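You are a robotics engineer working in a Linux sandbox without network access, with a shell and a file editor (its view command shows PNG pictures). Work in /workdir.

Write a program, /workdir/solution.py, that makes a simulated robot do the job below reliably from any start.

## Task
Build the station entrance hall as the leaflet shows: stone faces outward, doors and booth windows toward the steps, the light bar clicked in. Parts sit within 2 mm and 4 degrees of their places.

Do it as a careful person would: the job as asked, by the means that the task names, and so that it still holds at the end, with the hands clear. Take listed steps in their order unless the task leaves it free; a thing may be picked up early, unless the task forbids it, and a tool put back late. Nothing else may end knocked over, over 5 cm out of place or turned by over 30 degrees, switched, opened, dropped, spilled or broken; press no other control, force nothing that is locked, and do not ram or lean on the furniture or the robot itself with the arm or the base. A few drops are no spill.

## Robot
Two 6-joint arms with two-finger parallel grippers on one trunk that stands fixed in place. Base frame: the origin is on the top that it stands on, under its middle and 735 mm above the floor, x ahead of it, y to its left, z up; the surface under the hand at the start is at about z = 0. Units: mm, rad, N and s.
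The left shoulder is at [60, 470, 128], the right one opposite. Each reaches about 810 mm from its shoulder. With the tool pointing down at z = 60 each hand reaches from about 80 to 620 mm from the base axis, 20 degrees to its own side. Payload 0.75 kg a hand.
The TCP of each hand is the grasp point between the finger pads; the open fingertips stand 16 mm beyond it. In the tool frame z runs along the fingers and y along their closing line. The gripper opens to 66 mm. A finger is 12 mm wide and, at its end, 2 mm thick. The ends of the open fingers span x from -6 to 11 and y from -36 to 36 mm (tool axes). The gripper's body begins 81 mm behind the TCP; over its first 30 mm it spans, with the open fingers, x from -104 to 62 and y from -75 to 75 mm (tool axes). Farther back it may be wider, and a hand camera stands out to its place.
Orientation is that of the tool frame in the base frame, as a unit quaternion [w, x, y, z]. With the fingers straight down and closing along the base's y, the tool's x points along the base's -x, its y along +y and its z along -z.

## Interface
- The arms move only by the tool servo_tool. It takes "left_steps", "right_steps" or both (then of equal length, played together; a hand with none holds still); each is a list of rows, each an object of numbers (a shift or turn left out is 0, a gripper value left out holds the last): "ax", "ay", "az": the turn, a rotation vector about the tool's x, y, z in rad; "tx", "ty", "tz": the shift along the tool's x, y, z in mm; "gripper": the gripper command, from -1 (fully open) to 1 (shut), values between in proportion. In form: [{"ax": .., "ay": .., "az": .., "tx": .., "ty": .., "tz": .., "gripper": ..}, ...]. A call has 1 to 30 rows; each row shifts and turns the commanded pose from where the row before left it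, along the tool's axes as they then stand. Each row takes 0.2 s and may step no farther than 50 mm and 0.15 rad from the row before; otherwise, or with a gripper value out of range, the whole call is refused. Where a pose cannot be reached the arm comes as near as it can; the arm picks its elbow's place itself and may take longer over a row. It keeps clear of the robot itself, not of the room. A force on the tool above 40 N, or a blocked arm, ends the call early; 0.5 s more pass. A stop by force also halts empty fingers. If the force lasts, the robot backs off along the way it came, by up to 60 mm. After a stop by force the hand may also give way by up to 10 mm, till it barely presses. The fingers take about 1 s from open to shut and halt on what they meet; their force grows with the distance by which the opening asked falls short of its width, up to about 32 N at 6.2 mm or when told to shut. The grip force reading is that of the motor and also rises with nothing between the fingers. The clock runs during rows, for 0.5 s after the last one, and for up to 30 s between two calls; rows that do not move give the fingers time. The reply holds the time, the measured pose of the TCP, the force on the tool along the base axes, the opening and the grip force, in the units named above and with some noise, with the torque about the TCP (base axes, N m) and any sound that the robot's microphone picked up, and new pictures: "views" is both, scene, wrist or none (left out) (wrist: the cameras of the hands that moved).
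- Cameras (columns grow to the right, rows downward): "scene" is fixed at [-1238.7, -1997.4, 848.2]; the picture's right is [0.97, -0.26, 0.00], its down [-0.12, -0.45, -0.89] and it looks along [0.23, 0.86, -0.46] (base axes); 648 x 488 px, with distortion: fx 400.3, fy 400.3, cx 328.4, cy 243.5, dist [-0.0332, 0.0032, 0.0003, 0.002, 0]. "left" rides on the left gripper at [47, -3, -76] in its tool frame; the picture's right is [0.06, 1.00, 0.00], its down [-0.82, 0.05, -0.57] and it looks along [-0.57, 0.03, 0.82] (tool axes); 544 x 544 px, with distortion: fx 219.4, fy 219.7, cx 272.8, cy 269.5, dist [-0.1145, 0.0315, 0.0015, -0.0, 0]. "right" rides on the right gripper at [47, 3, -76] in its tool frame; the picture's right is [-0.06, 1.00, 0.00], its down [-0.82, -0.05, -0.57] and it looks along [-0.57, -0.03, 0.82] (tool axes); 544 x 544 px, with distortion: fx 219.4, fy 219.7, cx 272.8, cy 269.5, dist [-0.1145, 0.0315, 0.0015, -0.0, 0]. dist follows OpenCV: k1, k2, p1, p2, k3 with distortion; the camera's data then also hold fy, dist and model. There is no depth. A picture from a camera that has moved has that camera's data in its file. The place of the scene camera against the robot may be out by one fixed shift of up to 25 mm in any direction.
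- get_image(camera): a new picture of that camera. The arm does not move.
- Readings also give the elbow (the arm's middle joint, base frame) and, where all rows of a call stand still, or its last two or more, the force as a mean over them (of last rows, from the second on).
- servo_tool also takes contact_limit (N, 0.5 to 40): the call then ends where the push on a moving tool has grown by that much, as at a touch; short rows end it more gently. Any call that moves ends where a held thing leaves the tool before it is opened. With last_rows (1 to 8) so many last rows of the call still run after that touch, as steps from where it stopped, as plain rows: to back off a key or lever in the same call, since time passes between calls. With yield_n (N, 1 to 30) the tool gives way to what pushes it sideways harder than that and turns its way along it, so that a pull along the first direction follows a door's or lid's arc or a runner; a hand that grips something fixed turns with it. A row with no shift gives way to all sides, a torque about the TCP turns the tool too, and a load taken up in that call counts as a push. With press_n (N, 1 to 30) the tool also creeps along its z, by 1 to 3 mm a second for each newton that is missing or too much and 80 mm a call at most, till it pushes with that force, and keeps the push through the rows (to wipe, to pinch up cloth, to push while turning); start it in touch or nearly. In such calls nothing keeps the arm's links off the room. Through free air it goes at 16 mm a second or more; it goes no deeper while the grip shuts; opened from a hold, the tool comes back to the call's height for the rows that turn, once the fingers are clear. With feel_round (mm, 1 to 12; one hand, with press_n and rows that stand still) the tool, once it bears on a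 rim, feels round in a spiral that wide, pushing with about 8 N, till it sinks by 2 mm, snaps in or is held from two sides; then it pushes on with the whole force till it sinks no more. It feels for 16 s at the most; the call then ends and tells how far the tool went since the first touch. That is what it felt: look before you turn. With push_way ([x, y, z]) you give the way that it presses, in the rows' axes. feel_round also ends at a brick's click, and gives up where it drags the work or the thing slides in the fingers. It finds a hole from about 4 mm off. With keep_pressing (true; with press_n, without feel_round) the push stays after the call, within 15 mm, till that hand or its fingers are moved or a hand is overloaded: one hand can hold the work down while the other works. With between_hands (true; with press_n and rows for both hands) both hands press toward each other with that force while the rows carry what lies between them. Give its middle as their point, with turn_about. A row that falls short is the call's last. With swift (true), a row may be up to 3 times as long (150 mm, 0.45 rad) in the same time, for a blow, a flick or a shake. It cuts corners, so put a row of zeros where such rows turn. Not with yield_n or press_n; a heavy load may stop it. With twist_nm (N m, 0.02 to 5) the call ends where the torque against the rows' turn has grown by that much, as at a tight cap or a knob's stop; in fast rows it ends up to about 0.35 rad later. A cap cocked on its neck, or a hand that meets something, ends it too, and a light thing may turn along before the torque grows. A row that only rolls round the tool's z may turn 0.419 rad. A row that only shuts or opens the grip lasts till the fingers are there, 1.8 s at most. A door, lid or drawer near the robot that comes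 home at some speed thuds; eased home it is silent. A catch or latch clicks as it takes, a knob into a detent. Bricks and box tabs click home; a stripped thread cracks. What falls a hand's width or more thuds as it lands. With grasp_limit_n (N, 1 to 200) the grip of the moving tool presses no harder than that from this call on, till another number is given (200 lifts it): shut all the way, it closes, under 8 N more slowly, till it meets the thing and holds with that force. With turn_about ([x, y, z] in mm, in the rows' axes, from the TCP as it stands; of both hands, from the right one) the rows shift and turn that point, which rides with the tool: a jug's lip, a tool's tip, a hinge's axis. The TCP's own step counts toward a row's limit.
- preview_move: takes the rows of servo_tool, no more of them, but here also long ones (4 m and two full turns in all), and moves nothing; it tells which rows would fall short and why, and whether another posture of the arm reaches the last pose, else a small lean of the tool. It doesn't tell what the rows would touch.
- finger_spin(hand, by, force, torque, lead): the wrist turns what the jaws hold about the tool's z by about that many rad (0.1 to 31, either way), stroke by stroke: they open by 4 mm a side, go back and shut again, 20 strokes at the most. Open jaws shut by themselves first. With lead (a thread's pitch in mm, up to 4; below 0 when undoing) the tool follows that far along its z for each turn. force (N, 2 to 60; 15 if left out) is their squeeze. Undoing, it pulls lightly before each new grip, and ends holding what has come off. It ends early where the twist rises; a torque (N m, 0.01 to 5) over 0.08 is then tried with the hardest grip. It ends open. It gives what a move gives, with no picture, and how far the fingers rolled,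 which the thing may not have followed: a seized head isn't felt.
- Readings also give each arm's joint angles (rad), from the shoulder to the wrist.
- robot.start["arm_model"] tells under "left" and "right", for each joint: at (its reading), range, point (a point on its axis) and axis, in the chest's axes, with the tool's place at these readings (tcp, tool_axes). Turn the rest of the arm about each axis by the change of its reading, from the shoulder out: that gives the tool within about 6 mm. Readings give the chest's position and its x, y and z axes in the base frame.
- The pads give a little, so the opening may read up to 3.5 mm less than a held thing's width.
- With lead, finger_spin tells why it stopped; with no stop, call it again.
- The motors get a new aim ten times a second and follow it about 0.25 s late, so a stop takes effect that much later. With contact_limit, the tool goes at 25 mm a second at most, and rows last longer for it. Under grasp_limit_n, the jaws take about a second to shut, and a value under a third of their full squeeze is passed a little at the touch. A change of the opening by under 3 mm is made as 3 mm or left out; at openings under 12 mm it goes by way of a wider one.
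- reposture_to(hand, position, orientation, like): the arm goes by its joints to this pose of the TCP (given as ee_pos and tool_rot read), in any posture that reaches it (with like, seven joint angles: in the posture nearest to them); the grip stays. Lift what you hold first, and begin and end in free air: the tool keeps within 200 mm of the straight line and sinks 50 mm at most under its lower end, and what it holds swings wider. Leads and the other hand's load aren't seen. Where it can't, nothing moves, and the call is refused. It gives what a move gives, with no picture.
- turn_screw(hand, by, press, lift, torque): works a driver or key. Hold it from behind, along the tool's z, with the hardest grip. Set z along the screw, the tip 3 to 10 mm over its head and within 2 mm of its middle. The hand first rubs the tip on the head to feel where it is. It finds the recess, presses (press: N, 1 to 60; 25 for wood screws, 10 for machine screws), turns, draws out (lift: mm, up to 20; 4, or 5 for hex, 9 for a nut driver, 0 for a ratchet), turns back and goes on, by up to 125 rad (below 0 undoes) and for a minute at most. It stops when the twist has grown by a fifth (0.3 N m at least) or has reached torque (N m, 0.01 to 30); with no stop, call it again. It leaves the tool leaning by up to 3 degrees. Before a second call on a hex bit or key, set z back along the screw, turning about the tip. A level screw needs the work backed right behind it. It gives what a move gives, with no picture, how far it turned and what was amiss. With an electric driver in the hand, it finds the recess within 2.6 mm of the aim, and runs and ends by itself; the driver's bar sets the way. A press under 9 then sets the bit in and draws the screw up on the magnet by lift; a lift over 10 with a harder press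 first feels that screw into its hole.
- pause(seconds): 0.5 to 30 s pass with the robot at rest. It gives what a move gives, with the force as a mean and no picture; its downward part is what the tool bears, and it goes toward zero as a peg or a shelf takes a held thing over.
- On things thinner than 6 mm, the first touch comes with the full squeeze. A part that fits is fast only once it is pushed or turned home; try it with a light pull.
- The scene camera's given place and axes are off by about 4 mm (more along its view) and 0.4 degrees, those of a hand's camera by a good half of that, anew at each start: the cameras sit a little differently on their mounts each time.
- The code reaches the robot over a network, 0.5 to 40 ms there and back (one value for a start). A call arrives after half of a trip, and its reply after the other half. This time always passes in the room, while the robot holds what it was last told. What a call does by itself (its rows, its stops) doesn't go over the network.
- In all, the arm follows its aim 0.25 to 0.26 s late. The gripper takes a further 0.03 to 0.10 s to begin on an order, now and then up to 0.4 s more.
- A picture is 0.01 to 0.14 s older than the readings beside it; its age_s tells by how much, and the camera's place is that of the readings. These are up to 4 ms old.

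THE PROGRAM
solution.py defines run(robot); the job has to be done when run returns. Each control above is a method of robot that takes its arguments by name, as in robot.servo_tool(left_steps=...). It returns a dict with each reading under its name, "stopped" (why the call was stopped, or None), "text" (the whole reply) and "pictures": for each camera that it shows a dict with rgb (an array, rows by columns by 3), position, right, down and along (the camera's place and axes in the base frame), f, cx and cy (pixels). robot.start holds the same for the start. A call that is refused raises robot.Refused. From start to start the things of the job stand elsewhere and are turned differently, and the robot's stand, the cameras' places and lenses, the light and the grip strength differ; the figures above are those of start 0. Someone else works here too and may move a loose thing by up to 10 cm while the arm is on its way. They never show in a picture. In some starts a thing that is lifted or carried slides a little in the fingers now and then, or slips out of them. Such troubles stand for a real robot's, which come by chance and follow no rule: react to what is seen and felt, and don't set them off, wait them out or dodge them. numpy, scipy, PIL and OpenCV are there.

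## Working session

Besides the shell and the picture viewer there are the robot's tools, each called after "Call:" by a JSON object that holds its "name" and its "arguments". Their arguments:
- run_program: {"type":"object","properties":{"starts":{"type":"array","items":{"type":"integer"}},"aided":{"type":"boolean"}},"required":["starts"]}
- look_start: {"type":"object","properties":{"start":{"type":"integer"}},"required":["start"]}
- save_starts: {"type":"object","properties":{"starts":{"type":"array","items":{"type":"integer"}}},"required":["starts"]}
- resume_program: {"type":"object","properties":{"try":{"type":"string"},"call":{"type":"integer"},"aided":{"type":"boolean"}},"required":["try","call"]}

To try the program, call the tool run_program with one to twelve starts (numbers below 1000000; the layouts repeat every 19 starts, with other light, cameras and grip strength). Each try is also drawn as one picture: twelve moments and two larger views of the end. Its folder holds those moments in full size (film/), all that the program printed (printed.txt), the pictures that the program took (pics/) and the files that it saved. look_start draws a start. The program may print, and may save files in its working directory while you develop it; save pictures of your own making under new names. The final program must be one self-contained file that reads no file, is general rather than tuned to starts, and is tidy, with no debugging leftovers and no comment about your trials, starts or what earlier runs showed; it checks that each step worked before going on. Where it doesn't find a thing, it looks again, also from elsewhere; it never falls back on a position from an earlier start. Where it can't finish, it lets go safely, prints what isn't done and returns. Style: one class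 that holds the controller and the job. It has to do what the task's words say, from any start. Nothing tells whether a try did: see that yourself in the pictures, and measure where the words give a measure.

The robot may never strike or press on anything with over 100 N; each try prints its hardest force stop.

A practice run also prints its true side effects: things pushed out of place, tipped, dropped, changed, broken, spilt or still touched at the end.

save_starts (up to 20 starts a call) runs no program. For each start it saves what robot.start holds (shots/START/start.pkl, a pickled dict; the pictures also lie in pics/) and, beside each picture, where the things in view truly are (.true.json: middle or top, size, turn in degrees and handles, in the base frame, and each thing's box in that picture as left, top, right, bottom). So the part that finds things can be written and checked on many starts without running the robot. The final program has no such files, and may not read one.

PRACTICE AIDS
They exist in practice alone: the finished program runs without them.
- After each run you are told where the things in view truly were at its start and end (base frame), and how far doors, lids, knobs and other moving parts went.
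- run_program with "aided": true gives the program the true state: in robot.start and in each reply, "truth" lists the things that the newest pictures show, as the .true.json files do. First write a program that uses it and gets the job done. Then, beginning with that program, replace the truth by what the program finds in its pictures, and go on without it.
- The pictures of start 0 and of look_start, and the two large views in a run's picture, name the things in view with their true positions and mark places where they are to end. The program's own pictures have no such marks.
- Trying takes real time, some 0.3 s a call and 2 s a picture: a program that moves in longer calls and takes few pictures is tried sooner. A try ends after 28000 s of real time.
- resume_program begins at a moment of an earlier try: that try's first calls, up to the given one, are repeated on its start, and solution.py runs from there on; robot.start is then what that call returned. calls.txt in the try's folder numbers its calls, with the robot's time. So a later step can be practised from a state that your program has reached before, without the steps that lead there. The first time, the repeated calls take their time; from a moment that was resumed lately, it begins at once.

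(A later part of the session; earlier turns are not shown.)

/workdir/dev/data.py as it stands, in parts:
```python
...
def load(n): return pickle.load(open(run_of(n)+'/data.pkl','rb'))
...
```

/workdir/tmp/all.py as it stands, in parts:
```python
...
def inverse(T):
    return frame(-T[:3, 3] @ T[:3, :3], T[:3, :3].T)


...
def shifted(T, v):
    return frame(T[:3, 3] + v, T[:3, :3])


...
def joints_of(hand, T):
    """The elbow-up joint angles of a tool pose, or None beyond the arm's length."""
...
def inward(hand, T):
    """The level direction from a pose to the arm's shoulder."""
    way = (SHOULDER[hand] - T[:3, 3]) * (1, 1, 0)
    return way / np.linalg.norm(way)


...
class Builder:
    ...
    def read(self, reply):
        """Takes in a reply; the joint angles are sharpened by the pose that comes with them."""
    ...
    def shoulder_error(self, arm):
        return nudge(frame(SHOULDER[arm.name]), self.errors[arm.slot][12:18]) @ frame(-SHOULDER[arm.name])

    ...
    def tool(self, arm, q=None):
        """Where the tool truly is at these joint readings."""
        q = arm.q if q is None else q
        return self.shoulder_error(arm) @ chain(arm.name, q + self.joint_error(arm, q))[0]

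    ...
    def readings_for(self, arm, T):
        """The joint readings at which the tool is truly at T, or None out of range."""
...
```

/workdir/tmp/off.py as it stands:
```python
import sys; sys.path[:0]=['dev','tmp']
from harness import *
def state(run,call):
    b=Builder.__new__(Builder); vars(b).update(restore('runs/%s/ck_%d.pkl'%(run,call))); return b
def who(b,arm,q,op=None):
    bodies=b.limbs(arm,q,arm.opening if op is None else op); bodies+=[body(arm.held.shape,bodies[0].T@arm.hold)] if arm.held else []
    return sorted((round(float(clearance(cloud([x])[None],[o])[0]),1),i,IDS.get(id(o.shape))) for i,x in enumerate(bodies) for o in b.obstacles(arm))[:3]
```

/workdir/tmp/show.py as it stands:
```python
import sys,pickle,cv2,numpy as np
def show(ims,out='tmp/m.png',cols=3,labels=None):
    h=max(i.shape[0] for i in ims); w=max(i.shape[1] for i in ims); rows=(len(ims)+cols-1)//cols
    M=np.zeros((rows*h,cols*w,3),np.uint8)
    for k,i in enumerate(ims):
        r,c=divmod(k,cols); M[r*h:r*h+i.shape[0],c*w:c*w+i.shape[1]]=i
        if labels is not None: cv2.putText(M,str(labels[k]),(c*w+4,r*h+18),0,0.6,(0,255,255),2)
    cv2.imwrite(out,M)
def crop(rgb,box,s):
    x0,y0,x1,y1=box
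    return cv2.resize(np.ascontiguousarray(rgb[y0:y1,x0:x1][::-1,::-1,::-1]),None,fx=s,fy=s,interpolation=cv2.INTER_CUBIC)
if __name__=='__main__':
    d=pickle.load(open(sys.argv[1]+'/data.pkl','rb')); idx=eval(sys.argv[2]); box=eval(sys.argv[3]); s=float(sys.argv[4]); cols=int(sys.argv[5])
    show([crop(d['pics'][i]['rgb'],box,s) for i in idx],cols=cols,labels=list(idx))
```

View /workdir/start0/pics/000_scene.png

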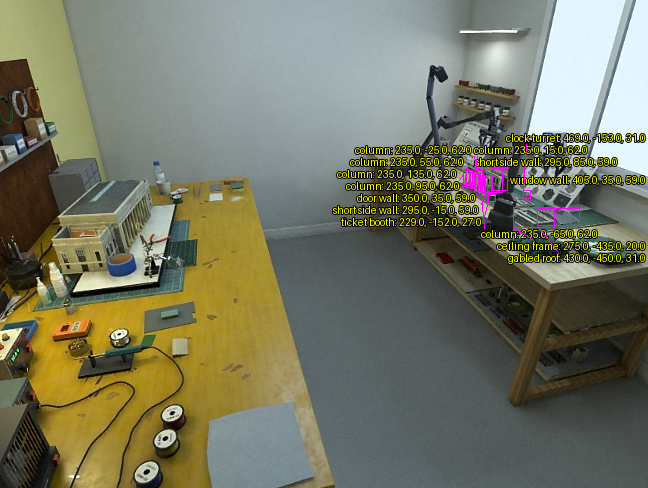

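```bash
cd /workdir; sed -n 1,140p runs/025_start10/log.txt | cut -c1-210; ls runs/025_start10/ck_*
```

```text
#171 250s c1 === step 2 booth
#181 270s c3 inspect booth merit 0.93 share 0.83 at (115.1 27.9 18.1) yaw -177.9 tilt 0.0 truth [117.  28.  18.] -178 0
#181 270s c4 take right booth point [ 0  0 30] axis [1. 0. 0.] cost 0.0 tool z [ 0.  0. -1.] x [-0.01 -1.    0.  ]
#185 277s c4   refine share 0.83 n 78 [-0.2 0.1 0.7 | 0.0 0.0 -0.1]
#187 279s c4   refine share 0.59 n 78 [-0.3 -0.3 -0.2 | 0.0 0.0 -0.3]
#191 283s c4   taken opening 30.5 [-1.7 -0.0 -0.9 | 0.0 -0.4 -0.0]
#197 296s c7   gauge n 155 *0.73/2.0(1.4) 0.73/2.0(1.3) 0.73/2.1(1.4) change [-1.3 0.7 -0.2 | 1.0 0.6 0.1] cams 0.9/0.82 0.4/0.83
           at (377.7 -200.4 46.7) yaw -90.5 tilt 2.3 truth [ 378. -200.   47.] -91 3 goal [-4.8 0.4 12.7 | 1.8 1.4 -0.5]
#198 298s c7   bring to 11.0 -> [-5.0 -1.5 6.4 | -0.4 0.8 0.1] F [-2.9 -2.7 -0.2]
#199 299s c7   bring to 9.0 -> [1.4 -0.8 8.1 | -0.1 -0.2 -0.1] F [-2.  -2.4 -0.1]
#201 299s c8   gauge n 154 *0.69/1.9(0.3) 0.68/1.9(1.4) 0.71/1.9(0.6) change [0.2 0.0 0.2 | 0.3 -0.4 -0.0] cams 0.7/0.83 0.4/0.83
           at (383.6 -200.8 42.4) yaw -90.1 tilt 0.6 truth [ 383. -201.   42.] -90 1 goal [1.8 -0.8 8.4 | 0.3 -0.5 -0.1]
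#202 301s c8   bring to 3.5 -> [-0.1 -0.0 2.9 | 0.5 -0.1 0.0] F [0.8 0.8 1.5]
#203 302s c8   bring to -2.0 -> [0.2 0.2 0.2 | 0.3 -0.1 0.1] F [-4.2 -4.4  5.4]
#205 302s c9   gauge n 112 *0.75/1.8(0.5) 0.75/1.8(0.7) 0.72/1.7(0.5) change [-0.1 0.0 -0.4 | 0.3 -0.4 -0.4] cams 0.8/0.81 0.3/0.81
           at (382.2 -199.9 33.9) yaw -90.3 tilt 0.8 truth [ 382. -200.   34.] -90 1 goal [0.4 0.3 -0.1 | 0.6 -0.5 -0.3]
#210 306s c10   gauge n 185 *0.82/1.7(0.8) 0.82/1.7(0.8) 0.82/1.7(0.9) change [0.3 0.3 -0.1 | 0.1 0.7 -0.2] cams 0.7/0.83 0.3/0.83
           at (382.5 -199.7 33.8) yaw -90.2 tilt 0.7 truth [ 382. -200.   34.] -90 0 goal [0.3 0.3 -0.1 | 0.1 0.7 -0.2]
#210 306s c10 === step 3 window wall
#218 324s c12 inspect window wall merit 0.85 share 0.74 at (404.9 35.4 58.5) yaw -90.2 tilt 0.0 truth [405.  35.  59.] -90 0
#218 324s c12 take right window wall point [ 0  0 92] axis [0. 1. 0.] cost 0.4 tool z [ 0.02  0.34 -0.94] x [0.05 0.94 0.34]
#222 327s c12   refine share 0.68 n 415 [-1.1 -0.4 2.2 | 0.0 0.0 0.2]
#224 329s c12   refine share 0.74 n 396 [-0.3 -0.1 -0.1 | 0.0 0.0 -0.0]
#228 333s c12   taken opening 4.6 [0.0 0.0 1.7 | -0.0 0.1 0.0]
Trying again: there is no clear way for the window wall.
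#228 333s c14 set down at [ 218. -230.    9.] up [0. 0. 1.]
#231 342s c16   gauge n 218 *0.70/2.8(1.8) 0.70/2.8(3.9) 0.39/4.2(10.2) change [-0.7 -1.4 -0.3 | -0.9 0.8 0.0] cams 1.0/0.85
           at (210.8 -228.1 75.1) yaw -87.1 tilt 0.6 truth [ 212. -228.   74.] -87 1
#243 361s c17 inspect window wall merit 0.70 share 0.66 at (217.1 -228.2 60.4) yaw -87.1 tilt 0.0 truth [ 215. -228.   59.] -87 0
#243 361s c17 take right window wall point [ 0  0 92] axis [0. 1. 0.] cost 0.0 tool z [ 0.  0. -1.] x [0. 1. 0.]
#247 365s c18   refine share 0.77 n 424 [-2.9 0.6 -0.4 | 0.0 0.0 0.1]
#249 366s c18   refine share 0.72 n 424 [0.0 0.0 -0.9 | 0.0 0.0 -0.1]
#252 369s c18   taken opening 4.6 [0.1 -0.0 -0.5 | 0.0 -0.1 -0.0]
#259 384s c22   gauge n 754 *0.75/1.6(1.3) 0.80/1.6(1.4) 0.78/0.9(1.7) change [1.1 -0.4 1.2 | -0.1 -0.8 -0.1] cams 0.4/0.81 0.4/0.79
           at (411.6 -202.1 80.6) yaw 89.9 tilt 0.5 truth [ 411. -202.   80.] 90 1 goal [9.7 -2.9 14.6 | -0.4 -0.4 -0.1]
#260 386s c22   bring to 11.0 -> [6.7 0.9 7.8 | 0.1 0.5 -0.0] F [0.9 0.6 1.2]
#261 387s c22   bring to 9.0 -> [0.1 -0.2 7.2 | -0.5 0.1 -0.1] F [ 4.7  2.1 -1.7]
#263 387s c23   gauge n 677 *0.79/0.9(0.4) 0.75/0.6(0.4) 0.79/1.0(0.4) change [0.2 0.1 0.1 | 0.0 0.1 -0.1] cams 0.4/0.80 0.6/0.76
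           at (402.3 -199.7 73.4) yaw 89.9 tilt 0.3 truth [ 401. -199.   73.] 90 1 goal [0.2 -0.0 7.4 | -0.3 0.0 -0.1]
#264 390s c23   bring to 3.5 -> [0.1 0.7 5.3 | 0.3 0.1 0.0] F [2.6 3.1 2.1]
#265 391s c23   bring to -2.0 -> [2.8 0.3 5.0 | 0.2 -0.5 -0.1] F [ 1.  -0.5 14. ]
#267 391s c25   gauge n 727 *0.75/1.4(3.1) 0.75/1.4(3.1) 0.74/1.8(2.8) change [-2.9 0.9 -0.2 | -0.0 2.1 0.1] cams 0.3/0.70 0.5/0.75
           at (403.2 -199.1 71.0) yaw 90.0 tilt 1.4 truth [ 402. -199.   71.] 90 2 goal [-0.1 1.1 5.0 | 0.3 1.4 0.1]
#268 393s c25   bring to 8.0 -> [-0.2 0.6 7.5 | 0.1 1.5 0.1] F [ 0.6 -0.9 -2.7]
#269 394s c25   bring to 9.0 -> [2.0 -0.2 9.7 | 0.2 0.1 0.1] F [ 3.8  2.7 -1.1]
#271 394s c27   gauge n 685 *0.80/1.4(2.1) 0.80/1.4(2.1) 0.73/1.9(4.5) change [2.0 -0.5 -0.0 | -0.1 -1.2 -0.1] cams 0.4/0.79 0.4/0.79
           at (405.0 -200.5 75.8) yaw 90.0 tilt 1.2 truth [ 404. -200.   75.] 90 0 goal [3.9 -0.5 9.8 | 0.1 -1.2 0.0]
#272 397s c27   bring to 3.5 -> [-1.6 -0.4 5.3 | 0.1 -0.1 0.2] F [1.4 1.5 6.9]
#273 398s c27   bring to 8.0 -> [-2.1 -0.8 7.3 | -0.1 0.3 -0.2] F [-3.3 -2.9 -2.1]
#274 398s c27   bring to 3.5 -> [0.6 0.2 3.5 | 0.2 -0.1 0.1] F [ 0.1  1.2 -0.4]
#275 400s c27   bring to -2.0 -> [1.0 0.6 0.3 | 0.1 -0.3 -0.0] F [-0.4 -2.   5.2]
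#277 400s c28   gauge n 657 0.78/1.6(0.6) 0.78/1.4(0.6) *0.78/2.1(0.7) change [0.7 -0.5 -0.1 | -0.1 -0.3 -0.0] cams 0.3/0.78 0.5/0.77
           at (403.4 -200.3 66.6) yaw 90.0 tilt 0.9 truth [ 402. -199.   66.] 90 0 goal [2.1 -0.3 0.6 | -0.0 -0.9 0.0]
#278 402s c28   bring to 7.8 -> [1.5 0.0 6.7 | -0.3 -0.8 0.1] F [ 0.   0.5 -2.7]
#279 403s c28   bring to 9.0 -> [-0.5 1.7 8.9 | 0.4 -0.0 0.0] F [-1.7 -1.2 -1.6]
#281 403s c30   gauge n 685 *0.78/0.6(0.5) 0.78/0.7(0.5) 0.79/0.9(0.5) change [-0.1 0.4 -0.3 | 0.1 0.3 -0.0] cams 0.5/0.80 0.7/0.75
           at (401.6 -198.5 74.5) yaw 90.0 tilt 0.6 truth [ 401. -198.   74.] 90 1 goal [-0.6 2.0 8.5 | 0.6 0.1 -0.1]
#282 406s c30   bring to 3.5 -> [1.1 -0.9 3.6 | -0.1 -0.5 -0.1] F [1.8 0.5 0.2]
#283 406s c30   bring to 8.0 -> [-1.1 0.2 7.8 | -0.1 0.2 -0.0] F [-2.9 -1.9 -1.3]
#284 407s c30   bring to 3.5 -> [2.2 0.5 5.1 | 0.2 -0.5 0.1] F [0.4 2.  5.8]
#285 408s c30   bring to 8.0 -> [-0.0 -0.1 7.0 | 0.1 0.0 -0.0] F [ 0.5  0.4 -2.7]
#286 409s c30   bring to 3.5 -> [1.5 -1.0 4.1 | -0.0 -0.5 -0.0] F [1.  0.2 2.7]
#287 410s c30   bring to 8.0 -> [0.5 -1.7 8.4 | -0.3 -0.1 -0.0] F [-2.4 -3.  -2.6]
#288 410s c30   bring to 3.5 -> [0.3 2.0 4.9 | 0.2 -0.1 0.2] F [1.5 0.6 3.5]
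#289 411s c30   bring to 8.0 -> [-0.4 -1.9 8.7 | -0.0 0.1 -0.1] F [ 0.1  0.6 -3. ]
#290 412s c30   bring to 3.5 -> [1.1 0.3 5.1 | -0.1 -0.5 -0.1] F [1.  0.  4.2]
#291 413s c30   bring to -2.0 -> [2.7 2.2 2.8 | 0.6 -0.5 -0.2] F [0.1 0.1 9.2]
#293 413s c32   gauge n 673 *0.78/2.0(2.5) 0.78/2.0(2.6) 0.58/2.3(12.0) change [-0.5 2.5 -0.3 | 1.1 0.5 0.1] cams 0.1/0.78 0.6/0.76
           at (404.0 -196.7 69.2) yaw 90.0 tilt 1.8 truth [ 403. -197.   69.] 90 2 goal [2.4 4.8 3.2 | 1.8 -0.3 -0.0]
#294 416s c32   bring to 6.2 -> [2.2 4.5 4.7 | 1.7 -0.3 0.1] F [ 0.1  0.6 -2.5]
#295 417s c32   bring to 9.0 -> [1.2 0.8 10.3 | -0.0 -0.4 0.1] F [-4.1 -3.1 -2.2]
#297 417s c34   gauge n 687 *0.79/1.2(0.6) 0.79/1.3(0.6) 0.79/1.3(0.6) change [-0.1 -0.2 -0.0 | 0.0 0.2 -0.2] cams 0.5/0.69 0.4/0.77
           at (403.2 -199.3 76.1) yaw 90.0 tilt 0.3 truth [ 402. -199.   76.] 90 1 goal [1.4 0.7 10.1 | 0.1 -0.3 -0.0]
#298 419s c34   bring to 3.5 -> [0.8 2.0 4.9 | 0.5 -0.1 0.0] F [0.8 2.  2.4]
#299 420s c34   bring to 8.0 -> [0.1 -0.8 8.9 | -0.1 0.2 -0.0] F [ 0.5 -0.4 -3.4]
#300 421s c34   bring to 3.5 -> [2.3 0.2 5.6 | 0.3 -0.5 0.0] F [4.3 3.1 1.6]
#301 422s c34   bring to 8.0 -> [1.0 -1.4 7.4 | -0.2 -0.2 0.0] F [-4.  -3.8 -1.2]
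#302 423s c34   bring to 3.5 -> [1.6 2.3 4.7 | 0.5 -0.3 -0.1] F [1.1 0.4 5.5]
#303 423s c34   bring to 8.0 -> [-0.9 -0.4 7.4 | -0.1 0.3 -0.1] F [ 0.6  0.2 -3.1]
#304 424s c34   bring to 3.5 -> [1.5 0.2 5.2 | 0.2 -0.5 -0.0] F [ 4.   2.7 -0.7]
#305 425s c34   bring to 8.0 -> [0.9 1.0 7.7 | 0.3 -0.2 -0.1] F [-3.1 -3.  -1.9]
#306 426s c34   bring to 3.5 -> [1.3 0.1 4.8 | -0.0 -0.3 -0.0] F [1.  0.3 1.8]
#307 427s c34   bring to 8.0 -> [-0.5 -0.1 7.6 | -0.1 0.1 0.0] F [ 0.2  0.1 -2.4]
#308 428s c34   bring to 3.5 -> [0.3 1.5 4.7 | 0.3 -0.3 0.2] F [ 3.5  2.8 -0.4]
#309 428s c34   bring to 8.0 -> [-0.0 -0.5 8.2 | -0.1 -0.1 0.2] F [-3.5 -2.7 -1.6]
#311 428s c35   gauge n 670 0.79/0.7(0.8) 0.79/0.9(0.8) *0.79/1.3(0.9) change [0.8 0.3 -0.1 | 0.2 -0.3 0.0] cams 0.5/0.82 0.3/0.79
           at (402.3 -200.4 74.2) yaw 90.2 tilt 0.6 truth [ 401. -200.   74.] 90 0 goal [0.7 -0.3 8.2 | 0.1 -0.6 0.2]
#312 431s c35   bring to 11.2 -> [1.6 -0.9 11.8 | 0.0 -0.6 0.1] F [ 0.4 -0.1 -1.9]
#313 432s c35   bring to 9.0 -> [-0.3 0.8 9.3 | 0.1 0.1 -0.3] F [-3.6 -3.  -1.3]
#315 432s c37   gauge n 677 *0.80/1.2(0.5) 0.80/0.8(0.5) 0.80/1.3(0.5) change [-0.0 0.3 -0.3 | -0.0 0.3 -0.0] cams 0.5/0.81 0.3/0.77
           at (402.0 -199.2 75.3) yaw 89.7 tilt 0.2 truth [ 401. -199.   75.] 90 1 goal [-0.1 1.0 9.3 | 0.2 0.1 -0.3]
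#316 435s c37   bring to 3.5 -> [2.3 -0.5 3.3 | 0.1 -0.4 -0.1] F [-1.   1.1  0.7]
#317 436s c37   bring to -2.0 -> [2.1 0.1 0.3 | 0.2 -0.5 -0.1] F [-1.  -2.1  5.2]
#319 436s c39   gauge n 659 *0.77/1.9(0.6) 0.78/2.0(0.6) 0.72/1.6(7.7) change [-0.2 0.5 -0.4 | -0.1 0.3 0.0] cams 0.1/0.77 0.4/0.77
           at (403.5 -199.6 66.5) yaw 90.1 tilt 0.5 truth [ 402. -200.   66.] 90 1 goal [1.9 0.5 0.5 | 0.2 -0.5 0.1]
#320 438s c39   bring to 7.6 -> [0.7 1.2 8.0 | 0.5 -0.5 -0.1] F [-0.1  0.4 -2. ]
Trying again: the window wall does not go into its place.
#323 444s c40 set down at [ 218. -230.    9.] up [0. 0. 1.]
#326 449s c41   gauge n 211 *0.73/2.4(4.9) 0.70/2.6(5.7) 0.52/4.4(21.7) change [0.1 2.0 -1.8 | 2.0 0.0 -0.0] cams 0.6/0.86
           at (215.1 -227.5 77.1) yaw 93.0 tilt 2.4 truth [ 214. -228.   78.] 93 0
#337 461s c45 inspect window wall merit 0.72 share 0.61 at (216.0 -228.5 59.6) yaw -87.4 tilt 0.0 truth [ 213. -226.   59.] 93 0 BAD
#337 461s c45 take right window wall point [ 0  0 92] axis [0. 1. 0.] cost 0.0 tool z [ 0.  0. -1.] x [0.01 1.   0.  ]
#341 467s c46   refine share 0.67 n 408 [-2.7 2.4 -0.9 | 0.0 0.0 0.0]
#343 469s c46   refine share 0.69 n 428 [-0.1 0.1 0.3 | 0.0 0.0 -0.1]
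   #347 STOP/NOTE stopped in row 3 (right hand): the held thing left the tool; the commanded pose is now the measured one | stopped in row 3 (right hand): the held thing left the tool; the commanded pose is now
Trying again: the window wall has left the fingers.
Traceback (most recent call last):
  File "/workdir/dev/harness.py", line 140, in main
    b=(cls or Dev)(robot,resume); job(b)
                                  ~~~^^^
  File "solution.py", line 6, in job
    if not b.install(step): break
           ~~~~~~~~~^^^^^^
  File "/workdir/dev/harness.py", line 105, in install
    s.tries=0; s.checkpoint(); s.say('=== step',[t is step for t in STEPS].index(True),step.form.name); ok=super().install(step); return ok
                                                                                                           ~~~~~~~~~~~~~~~^^^^^^
  File "/workdir/runs/025_start10/all.py", line 1590, in install
    self.recover()
    ~~~~~~~~~~~~^^
  File "/workdir/dev/harness.py", line 108, in recover
    if s.tries>LIMITS['troubles']: raise KeyboardInterrupt('too many troubles')
                                   ^^^^^^^^^^^^^^^^^^^^^^^^^^^^^^^^^^^^^^^^^^^^
KeyboardInterrupt: too many troubles
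#347 474s c46 END wall 296 rss 323 MB
runs/025_start10/ck_171.pkl
runs/025_start10/ck_191.pkl
runs/025_start10/ck_210.pkl
runs/025_start10/ck_228.pkl
runs/025_start10/ck_252.pkl
```

```bash
cd /workdir; ls runs/025_start10/o | tr '\n' ' '; cat tmp/mfit.py; cat tmp/mont.py
```

```text
0185_take_r.jpg 0187_take_r.jpg 0197_gauge_l.jpg 0197_gauge_r.jpg 0201_gauge_l.jpg 0201_gauge_r.jpg 0205_gauge_l.jpg 0205_gauge_r.jpg 0210_gauge_l.jpg 0210_gauge_r.jpg 0222_take_r.jpg 0224_take_r.jpg 0231_gauge_r.jpg 0247_take_r.jpg 0249_take_r.jpg 0259_gauge_l.jpg 0259_gauge_r.jpg 0263_gauge_l.jpg 0263_gauge_r.jpg 0267_gauge_l.jpg 0267_gauge_r.jpg 0271_gauge_l.jpg 0271_gauge_r.jpg 0277_gauge_l.jpg 0277_gauge_r.jpg 0281_gauge_l.jpg 0281_gauge_r.jpg 0293_gauge_l.jpg 0293_gauge_r.jpg 0297_gauge_l.jpg 0297_gauge_r.jpg 0311_gauge_l.jpg 0311_gauge_r.jpg 0315_gauge_l.jpg 0315_gauge_r.jpg 0319_gauge_l.jpg 0319_gauge_r.jpg 0326_gauge_r.jpg 0341_take_r.jpg 0343_take_r.jpg """parametric model fit; groups = [(views, T, others)], one pose per group"""
import sys; sys.path[:0]=['dev','tmp']
from harness import *
from show import show
def build(fn,names,x):
    S=fn(Record(**dict(zip(names,x)))); return S,np.vstack([c for c,_ in S])
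def bary(S,s):
    o=0;E=[]
    for c,_ in S:
        h=ConvexHull(c); E+=[(o+t[i],o+t[(i+1)%3]) for t in h.simplices for i in range(3)]; o+=len(c)
    E=np.unique(np.sort(E,1),axis=0); A,B=s.corners[E[:,0]],s.corners[E[:,1]]; D=B-A
    t=np.clip(((s.points[:,None]-A)*D).sum(2)/(D*D).sum(1),0,1); d=np.linalg.norm(A+t[...,None]*D-s.points[:,None],axis=2)+1-np.abs(s.along@D.T)/np.linalg.norm(D,axis=1); k=d.argmin(1)
    return E[k],t[np.arange(len(k)),k]
def mfit(fn,P,groups,info=tightness((3,3,.3),(.2,.2,3)),step=1.,zoom=4):
    names=list(P); x0=np.array([v[0] if isinstance(v,tuple) else v for v in P.values()],float); sd=np.array([v[1] if isinstance(v,tuple) else 1. for v in P.values()]); x=x0.copy()
    B=[body(None,T,info) for _,T,_ in groups]
    for it,(reach,sg) in enumerate([(4,2),(4,1.5),(4,1.5),(4,1.2),(3,1),(3,.8),(3,.7),(3,.6),(3,.6)]):
        S,C=build(fn,names,x); s=shape(S,step); E,t=bary(S,s); dC=np.array([(build(fn,names,x+e*.01)[1]-C)/.01 for e in np.eye(len(x))]); dP=dC[:,E[:,0]]*(1-t)[:,None]+dC[:,E[:,1]]*t[:,None]
        n=len(x); N=n+6*len(B); H=np.zeros((N,N)); g=np.zeros(N); w0=1/sd**2*(1e4 if it<2 else 1); H[:n,:n]=np.diag(w0); g[:n]=(x0-x)*w0; L=[]
        for i,((V,_,others),b) in enumerate(zip(groups,B)):
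            b.shape=s; sl=slice(n+6*i,n+6*i+6); H[sl,sl]+=b.info; g[sl]+=b.info@offset(b.prior,b.T)
            for v in V:
                l=outline(v,b,others)
                if not len(l.uv): continue
                L.append(find_edges(l,reach)); l.miss,l.weight=agreement(l,inverse(v.T)@b.T,sg); G=l.gain@v.T[:3,:3].T; J=np.zeros((len(G),N))
                J[:,sl]=np.c_[G,np.cross(carry(b.T,l.points)-b.T[:3,3],G)]; J[:,:n]=np.einsum('pnk,nk->np',dP[:,l.index],G@b.T[:3,:3]); W=J.T*l.weight/.5; H+=W@J; g+=W@l.miss
        st=np.linalg.solve(H,g); x+=st[:n]
        for i,b in enumerate(B): b.T=nudge(b.T,st[n+6*i:n+6*i+6])
    e=np.sqrt(np.diag(np.linalg.inv(H)))[:n]
    print(' '.join('%s=%.2f%s'%(k,v,'?' if q>.3 else '') for k,v,q in zip(names,x,e)),'| shares',np.round([l.weight.mean() for l in L],2),[s6(offset(b.T,b.prior)) for b in B][:3])
    col={}
    for l in L:
        v=l.view; g=np.stack(np.meshgrid(np.arange(544.),np.arange(440.)),-1); lo,hi=l.uv.min(0).astype(int),l.uv.max(0).astype(int); g=g[lo[1]:hi[1],lo[0]:hi[0]]
        if not g.size: continue
        r,who,stuff,nrm=cast([l.thing]+v.screens,v.T[:3,3],rays_of(v.lens,g.reshape(-1,2))@v.T[:3,:3].T); key=(stuff*10+facing(nrm[:,2])).reshape(g.shape[:2]).astype(np.float32)*(who==0).reshape(g.shape[:2])
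        ok=(cv2.erode(key,np.ones((3,3)))==cv2.dilate(key,np.ones((3,3))))&(key>0)
        for k in np.unique(key[ok]): col.setdefault(int(k),[]).append(v.image[lo[1]:hi[1],lo[0]:hi[0]][ok&(key==k)])
    print({k:np.median(np.vstack(c),0).astype(int).tolist() for k,c in sorted(col.items())})
    show([overlay(l.view,[l],zoom,8) for l in L[:12]],cols=4); return B
F=lambda v:(v,.1)
if __name__=='__main__':
    V,t,plate=restore('runs/023_start10/views.pkl')
    def m(p): return [block(p.L,p.D,0,p.foot,STONE),block(p.sl,p.sd,p.foot,p.seat,BROWN),block(p.sl,p.bd,p.seat,p.H,BROWN)]+[block(p.aw,p.ad,p.foot,p.arm,DARK,x=k*p.ax) for k in(-1,0,1)]
    mfit(m,dict(L=F(36),D=F(14),H=F(17),foot=5.5,sl=33.3,sd=13,seat=9.5,bd=3,aw=1.3,ad=13.5,arm=11.5,ax=17),[(V,t.T,[plate])])
import sys, cv2, numpy as np
def montage(files, out, cols=3, scale=1.0, rot=False):
    ims=[cv2.imread(f) for f in files]
    if rot: ims=[cv2.rotate(i,cv2.ROTATE_180) for i in ims]
    h=max(i.shape[0] for i in ims); w=max(i.shape[1] for i in ims)
    rows=(len(ims)+cols-1)//cols
    M=np.zeros((rows*h,cols*w,3),np.uint8)
    for k,i in enumerate(ims):
        r,c=divmod(k,cols); M[r*h:r*h+i.shape[0],c*w:c*w+i.shape[1]]=i
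        cv2.putText(M,'/'.join(files[k].split('/')[-3:])[-34:],(c*w+4,r*h+h-8),0,0.55,(0,255,255),1)
    if scale!=1: M=cv2.resize(M,None,fx=scale,fy=scale,interpolation=cv2.INTER_AREA if scale<1 else cv2.INTER_CUBIC)
    cv2.imwrite(out,M)
if __name__=='__main__':
    montage(sys.argv[4:],sys.argv[1],int(sys.argv[2]),float(sys.argv[3]))
```

```bash
cd /workdir; python tmp/mont.py tmp/m.png 2 1 runs/025_start10/o/0319_gauge_l.jpg runs/025_start10/o/0319_gauge_r.jpg; cat tmp/show.py | head -30; ls runs/025_start10/pics | tail -5; cat shots/0/pics/*right.true.json | python -c "
import json,sys
d=json.load(sys.stdin)
print(type(d), d if not isinstance(d,list) else d[:3])" | cut -c1-900
```

```text
import sys,pickle,cv2,numpy as np
def show(ims,out='tmp/m.png',cols=3,labels=None):
    h=max(i.shape[0] for i in ims); w=max(i.shape[1] for i in ims); rows=(len(ims)+cols-1)//cols
    M=np.zeros((rows*h,cols*w,3),np.uint8)
    for k,i in enumerate(ims):
        r,c=divmod(k,cols); M[r*h:r*h+i.shape[0],c*w:c*w+i.shape[1]]=i
        if labels is not None: cv2.putText(M,str(labels[k]),(c*w+4,r*h+18),0,0.6,(0,255,255),2)
    cv2.imwrite(out,M)
def crop(rgb,box,s):
    x0,y0,x1,y1=box
    return cv2.resize(np.ascontiguousarray(rgb[y0:y1,x0:x1][::-1,::-1,::-1]),None,fx=s,fy=s,interpolation=cv2.INTER_CUBIC)
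if __name__=='__main__':
    d=pickle.load(open(sys.argv[1]+'/data.pkl','rb')); idx=eval(sys.argv[2]); box=eval(sys.argv[3]); s=float(sys.argv[4]); cols=int(sys.argv[5])
    show([crop(d['pics'][i]['rgb'],box,s) for i in idx],cols=cols,labels=list(idx))
375_right.png
379_right.json
379_right.png
381_right.json
381_right.png
<class 'dict'> {'time_s': 0.0, 'things': [{'name': 'window wall', 'centre': [405.0, 35.0, 59.0], 'size': [174.0, 14.0, 100.0], 'yaw': -90.0, 'tilt': 0, 'foot_top_z': [9.0, 109.0], 'box': [513, 123, 552, 145]}, {'name': 'door wall', 'centre': [350.0, 35.0, 59.0], 'size': [174.0, 14.0, 100.0], 'yaw': -90.0, 'tilt': 0, 'foot_top_z': [9.0, 109.0]}, {'name': 'short side wall', 'centre': [295.0, 85.0, 59.0], 'size': [46.0, 12.0, 100.0], 'yaw': -90.0, 'tilt': 0, 'foot_top_z': [9.0, 109.0]}, {'name': 'double bench', 'centre': [133.0, 17.0, 9.0], 'size': [36.0, 14.0, 17.0], 'yaw': 179.0, 'tilt': 0, 'foot_top_z': [0.0, 17.0]}, {'name': 'short side wall', 'centre': [295.0, -15.0, 59.0], 'size': [46.0, 12.0, 100.0], 'yaw': -90.0, 'tilt': 0, 'foot_top_z': [9.0, 109.0]}, {'name': 'ticket booth', 'centre': [229.0, -152.0, 27.0], 'size': [32.0, 20.0, 36.0], 'yaw': 142.0, 'tilt': 0, 'foot_top_z': [9.0, 4
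```

View /workdir/tmp/m.png

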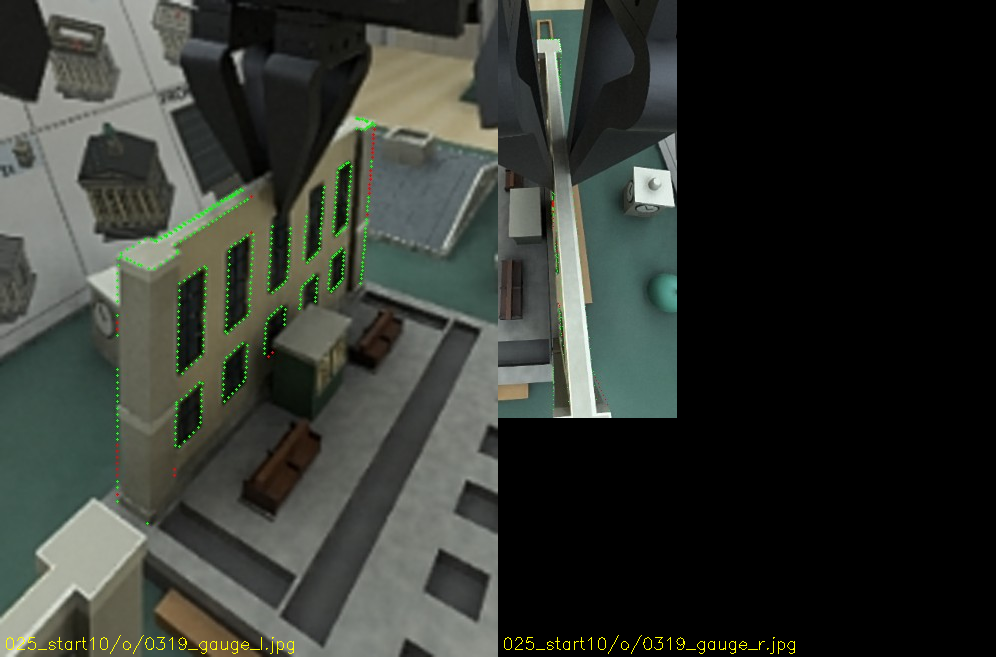

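```bash
cd /workdir; ls runs/025_start10 runs/025_start10/film; python - <<'E'
import pickle
L=pickle.load(open('runs/025_start10/calls.pkl','rb'))
for n,k,a,r in L[-6:]:
    print(n,k,a,r.get('clock'),r.get('right_ee_pos'),r.get('right_grip_width'),r.get('right_gripper_force'),r.get('right_contact_force'),r['stopped'])
print(L[-1][3]['text'][:900])
E
tail -3 runs/025_start10/calls.txt | cut -c1-300
```

```text
runs/025_start10:
all.py
calls.pkl
calls.txt
ck_171.pkl
ck_191.pkl
ck_210.pkl
ck_228.pkl
ck_252.pkl
film
film.png
log.txt
o
pics
printed.txt
solution.py

runs/025_start10/film:
00_115s.png
01_132s.png
02_148s.png
03_183s.png
04_210s.png
05_238s.png
06_266s.png
07_296s.png
08_330s.png
09_387s.png
10_431s.png
11_474s.png
342 servo_tool {'right_steps': 4} 468.9 [216.7, -230.2, 120.5] 18.7 0.0 [0.2, 0.9, 1.5] None
343 get_image {'camera': 'right'} None None None None None None
344 servo_tool {'right_steps': 3} 470.1 [214.0, -229.3, 108.0] 18.7 0.0 [1.3, 0.9, 1.8] None
345 servo_tool {'right_steps': 2} 471.0 [215.5, -230.9, 107.7] 18.7 0.1 [-2.3, -3.1, -1.1] None
346 servo_tool {'right_steps': 1} 472.1 [215.9, -230.8, 108.0] 4.6 33.0 [-1.6, -2.4, 0.1] None
347 servo_tool {'right_steps': 3} 473.5 [215.6, -232.0, 134.7] 0.0 26.0 [0.1, -0.2, -1.8] stopped in row 3 (right hand): the held thing left the tool; the commanded pose is now the measured one
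clock: 473.5
left_ee_pos: [210.0, 406.2, 250.8]
left_tool_rot: [0.155, 0.328, 0.931, -0.041]
left_contact_force: [-0.1, -1.0, -0.1]
left_ft_torque: [0.04, -0.04, 0.1]
left_grip_width: 66.0
left_gripper_force: 0.0
left_joint angles: [0.281, -0.864, 0.0, 2.192, 0.099, 1.508, -0.389]
left_elbow: [-122.0, 523.2, 368.0]
right_ee_pos: [215.6, -232.0, 134.7]
right_tool_rot: [0.01, 0.703, 0.711, -0.003]
right_contact_force: [0.1, -0.2, -1.8]
right_ft_torque: [0.04, -0.05, -0.02]
right_grip_width: 0.0
right_gripper_force: 26.0
right_joint angles: [1.005, -0.185, 0.0, 2.093, -0.019, 1.244, 2.567]
right_elbow: [62.1, -467.0, 434.0]
right joints allow a turn about the tool's z of: [0.349, -5.585]
chest position: [0.0, -0.0, 127.9]
chest axes: [[1.0, 0.0, 0.0], [0.0, 1.0, 0.0], [0.0, 0.0, 1.0]]
stopped in row 3 (right hand): the held thing left the tool; the commanded pose is now the measured one
345 471.0 s servo_tool
346 472.1 s servo_tool
347 473.5 s servo_tool
```

View /workdir/runs/025_start10/film.png

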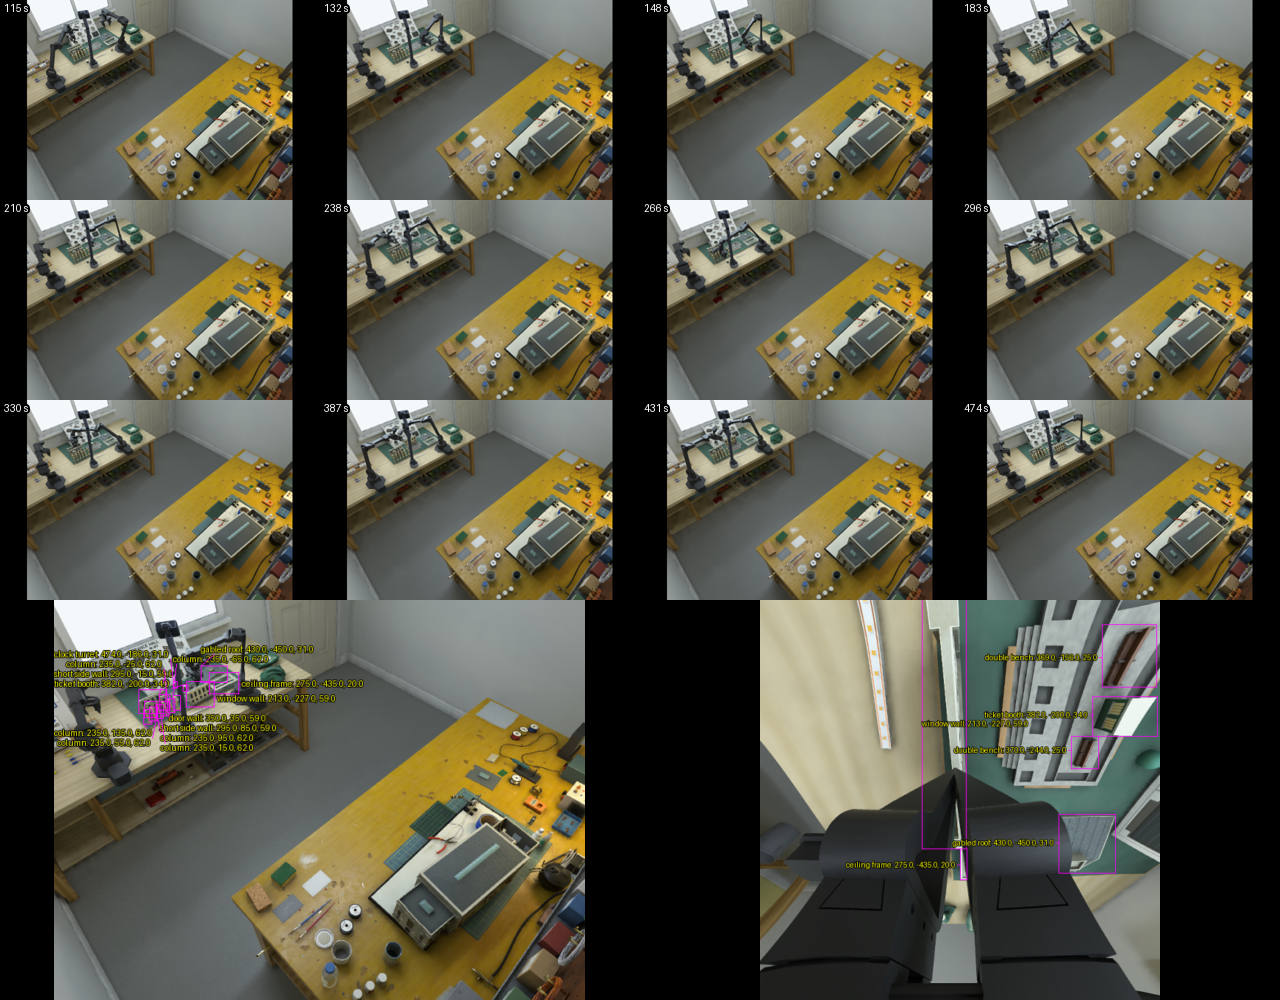

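```bash
cd /workdir; cat > tmp/t1.py <<'E'
from off import *
b=state('025_start10',228); arm=b.right; st=STEPS[3]
goal=b.plate.T@st.place
for aside in (0,-9,9):
    T=shifted(goal,Z*17+b.plate.T[:3,1]*aside); q=b.readings_for(arm,T@inverse(arm.hold)); print(aside,None if q is None else (q,who(b,arm,q)))
print(arm.q,who(b,arm,arm.q))
T=shifted(goal,Z*17+b.plate.T[:3,1]*9); G=T@inverse(arm.hold); print(joints_of('right',inverse(b.shoulder_error(arm))@G), G[:3,2],G[:3,0])
for q in (arm.q,b.readings_for(arm,G)):
    if q is None: continue
    T=b.tool(arm,q)
    for up,back in product((25,70,120,190),(0,70,150)):
        v=b.readings_for(arm,shifted(T,Z*up+inward('right',T)*back)); print(up,back,None if v is None else (v,who(b,arm,v)[0]))
E
cd /workdir && python -c "
import sys; sys.path.insert(0,'tmp'); exec(open('tmp/t1.py').read())"
```

```text
0 (array([ 0.79,  0.47,  1.26, -0.26,  1.67, -0.73]), [(4.1, 4, 'BOOTH'), (12.0, 4, 'PLATE'), (18.1, 4, 'BENCH')])
-9 (array([ 0.81,  0.45,  1.29, -0.26,  1.66, -0.72]), [(-4.9, 4, 'BOOTH'), (9.2, 4, 'BENCH'), (9.2, 4, 'BENCH')])
9 (array([ 0.78,  0.5 ,  1.22, -0.27,  1.68, -0.75]), [(12.0, 4, 'PLATE'), (12.1, 4, 'BOOTH'), (20.0, 4, 'BOARD.1')])
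[0.9  0.78 0.71 0.2  1.38 2.5 ] [(24.0, 4, 'BOARD.2'), (28.0, 4, 'MAT_BOARD'), (30.0, 0, 'BAR')]
[ 0.77  0.51  1.2  -0.25  1.68 -0.79] [-0.02 -0.34 -0.94] [-0.05 -0.94  0.34]
25 0 (array([0.9 , 0.81, 0.57, 0.19, 1.49, 2.52]), (30.0, 0, 'BAR'))
25 70 (array([0.89, 0.45, 1.21, 0.21, 1.23, 2.45]), (1.2, 4, 'DOOR_WALL'))
25 150 (array([0.87, 0.17, 1.62, 0.23, 1.1 , 2.39]), (15.3, 4, 'DOOR_WALL'))
70 0 None
70 70 (array([0.89, 0.44, 1.06, 0.2 , 1.37, 2.48]), (1.2, 4, 'DOOR_WALL'))
70 150 (array([0.87, 0.15, 1.5 , 0.22, 1.24, 2.43]), (15.3, 4, 'DOOR_WALL'))
120 0 None
120 70 (array([0.89, 0.49, 0.82, 0.2 , 1.56, 2.52]), (30.0, 0, 'BAR'))
120 150 (array([0.87, 0.15, 1.33, 0.21, 1.4 , 2.47]), (30.0, 0, 'BAR'))
190 0 None
190 70 None
190 150 (array([0.87, 0.21, 1.  , 0.2 , 1.66, 2.53]), (30.0, 0, 'BAR'))
25 0 (array([ 0.78,  0.49,  1.15, -0.27,  1.75, -0.77]), (12.1, 4, 'BOOTH'))
25 70 (array([ 0.79,  0.24,  1.54, -0.26,  1.62, -0.72]), (8.0, 4, 'BOOTH'))
25 150 (array([ 0.82, -0.02,  1.87, -0.25,  1.55, -0.68]), (27.5, 4, 'FRAME'))
70 0 (array([ 0.78,  0.49,  0.99, -0.28,  1.9 , -0.81]), (30.0, 0, 'BAR'))
70 70 (array([ 0.79,  0.22,  1.41, -0.26,  1.76, -0.75]), (30.0, 0, 'BAR'))
70 150 (array([ 0.82, -0.05,  1.75, -0.26,  1.69, -0.71]), (30.0, 0, 'BAR'))
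120 0 (array([ 0.78,  0.54,  0.74, -0.3 ,  2.1 , -0.87]), (30.0, 0, 'BAR'))
120 70 (array([ 0.79,  0.22,  1.24, -0.28,  1.93, -0.8 ]), (30.0, 0, 'BAR'))
120 150 (array([ 0.82, -0.06,  1.6 , -0.26,  1.85, -0.75]), (30.0, 0, 'BAR'))
190 0 None
190 70 None
190 150 (array([ 0.82, -0.02,  1.32, -0.29,  2.09, -0.82]), (30.0, 0, 'BAR'))
```

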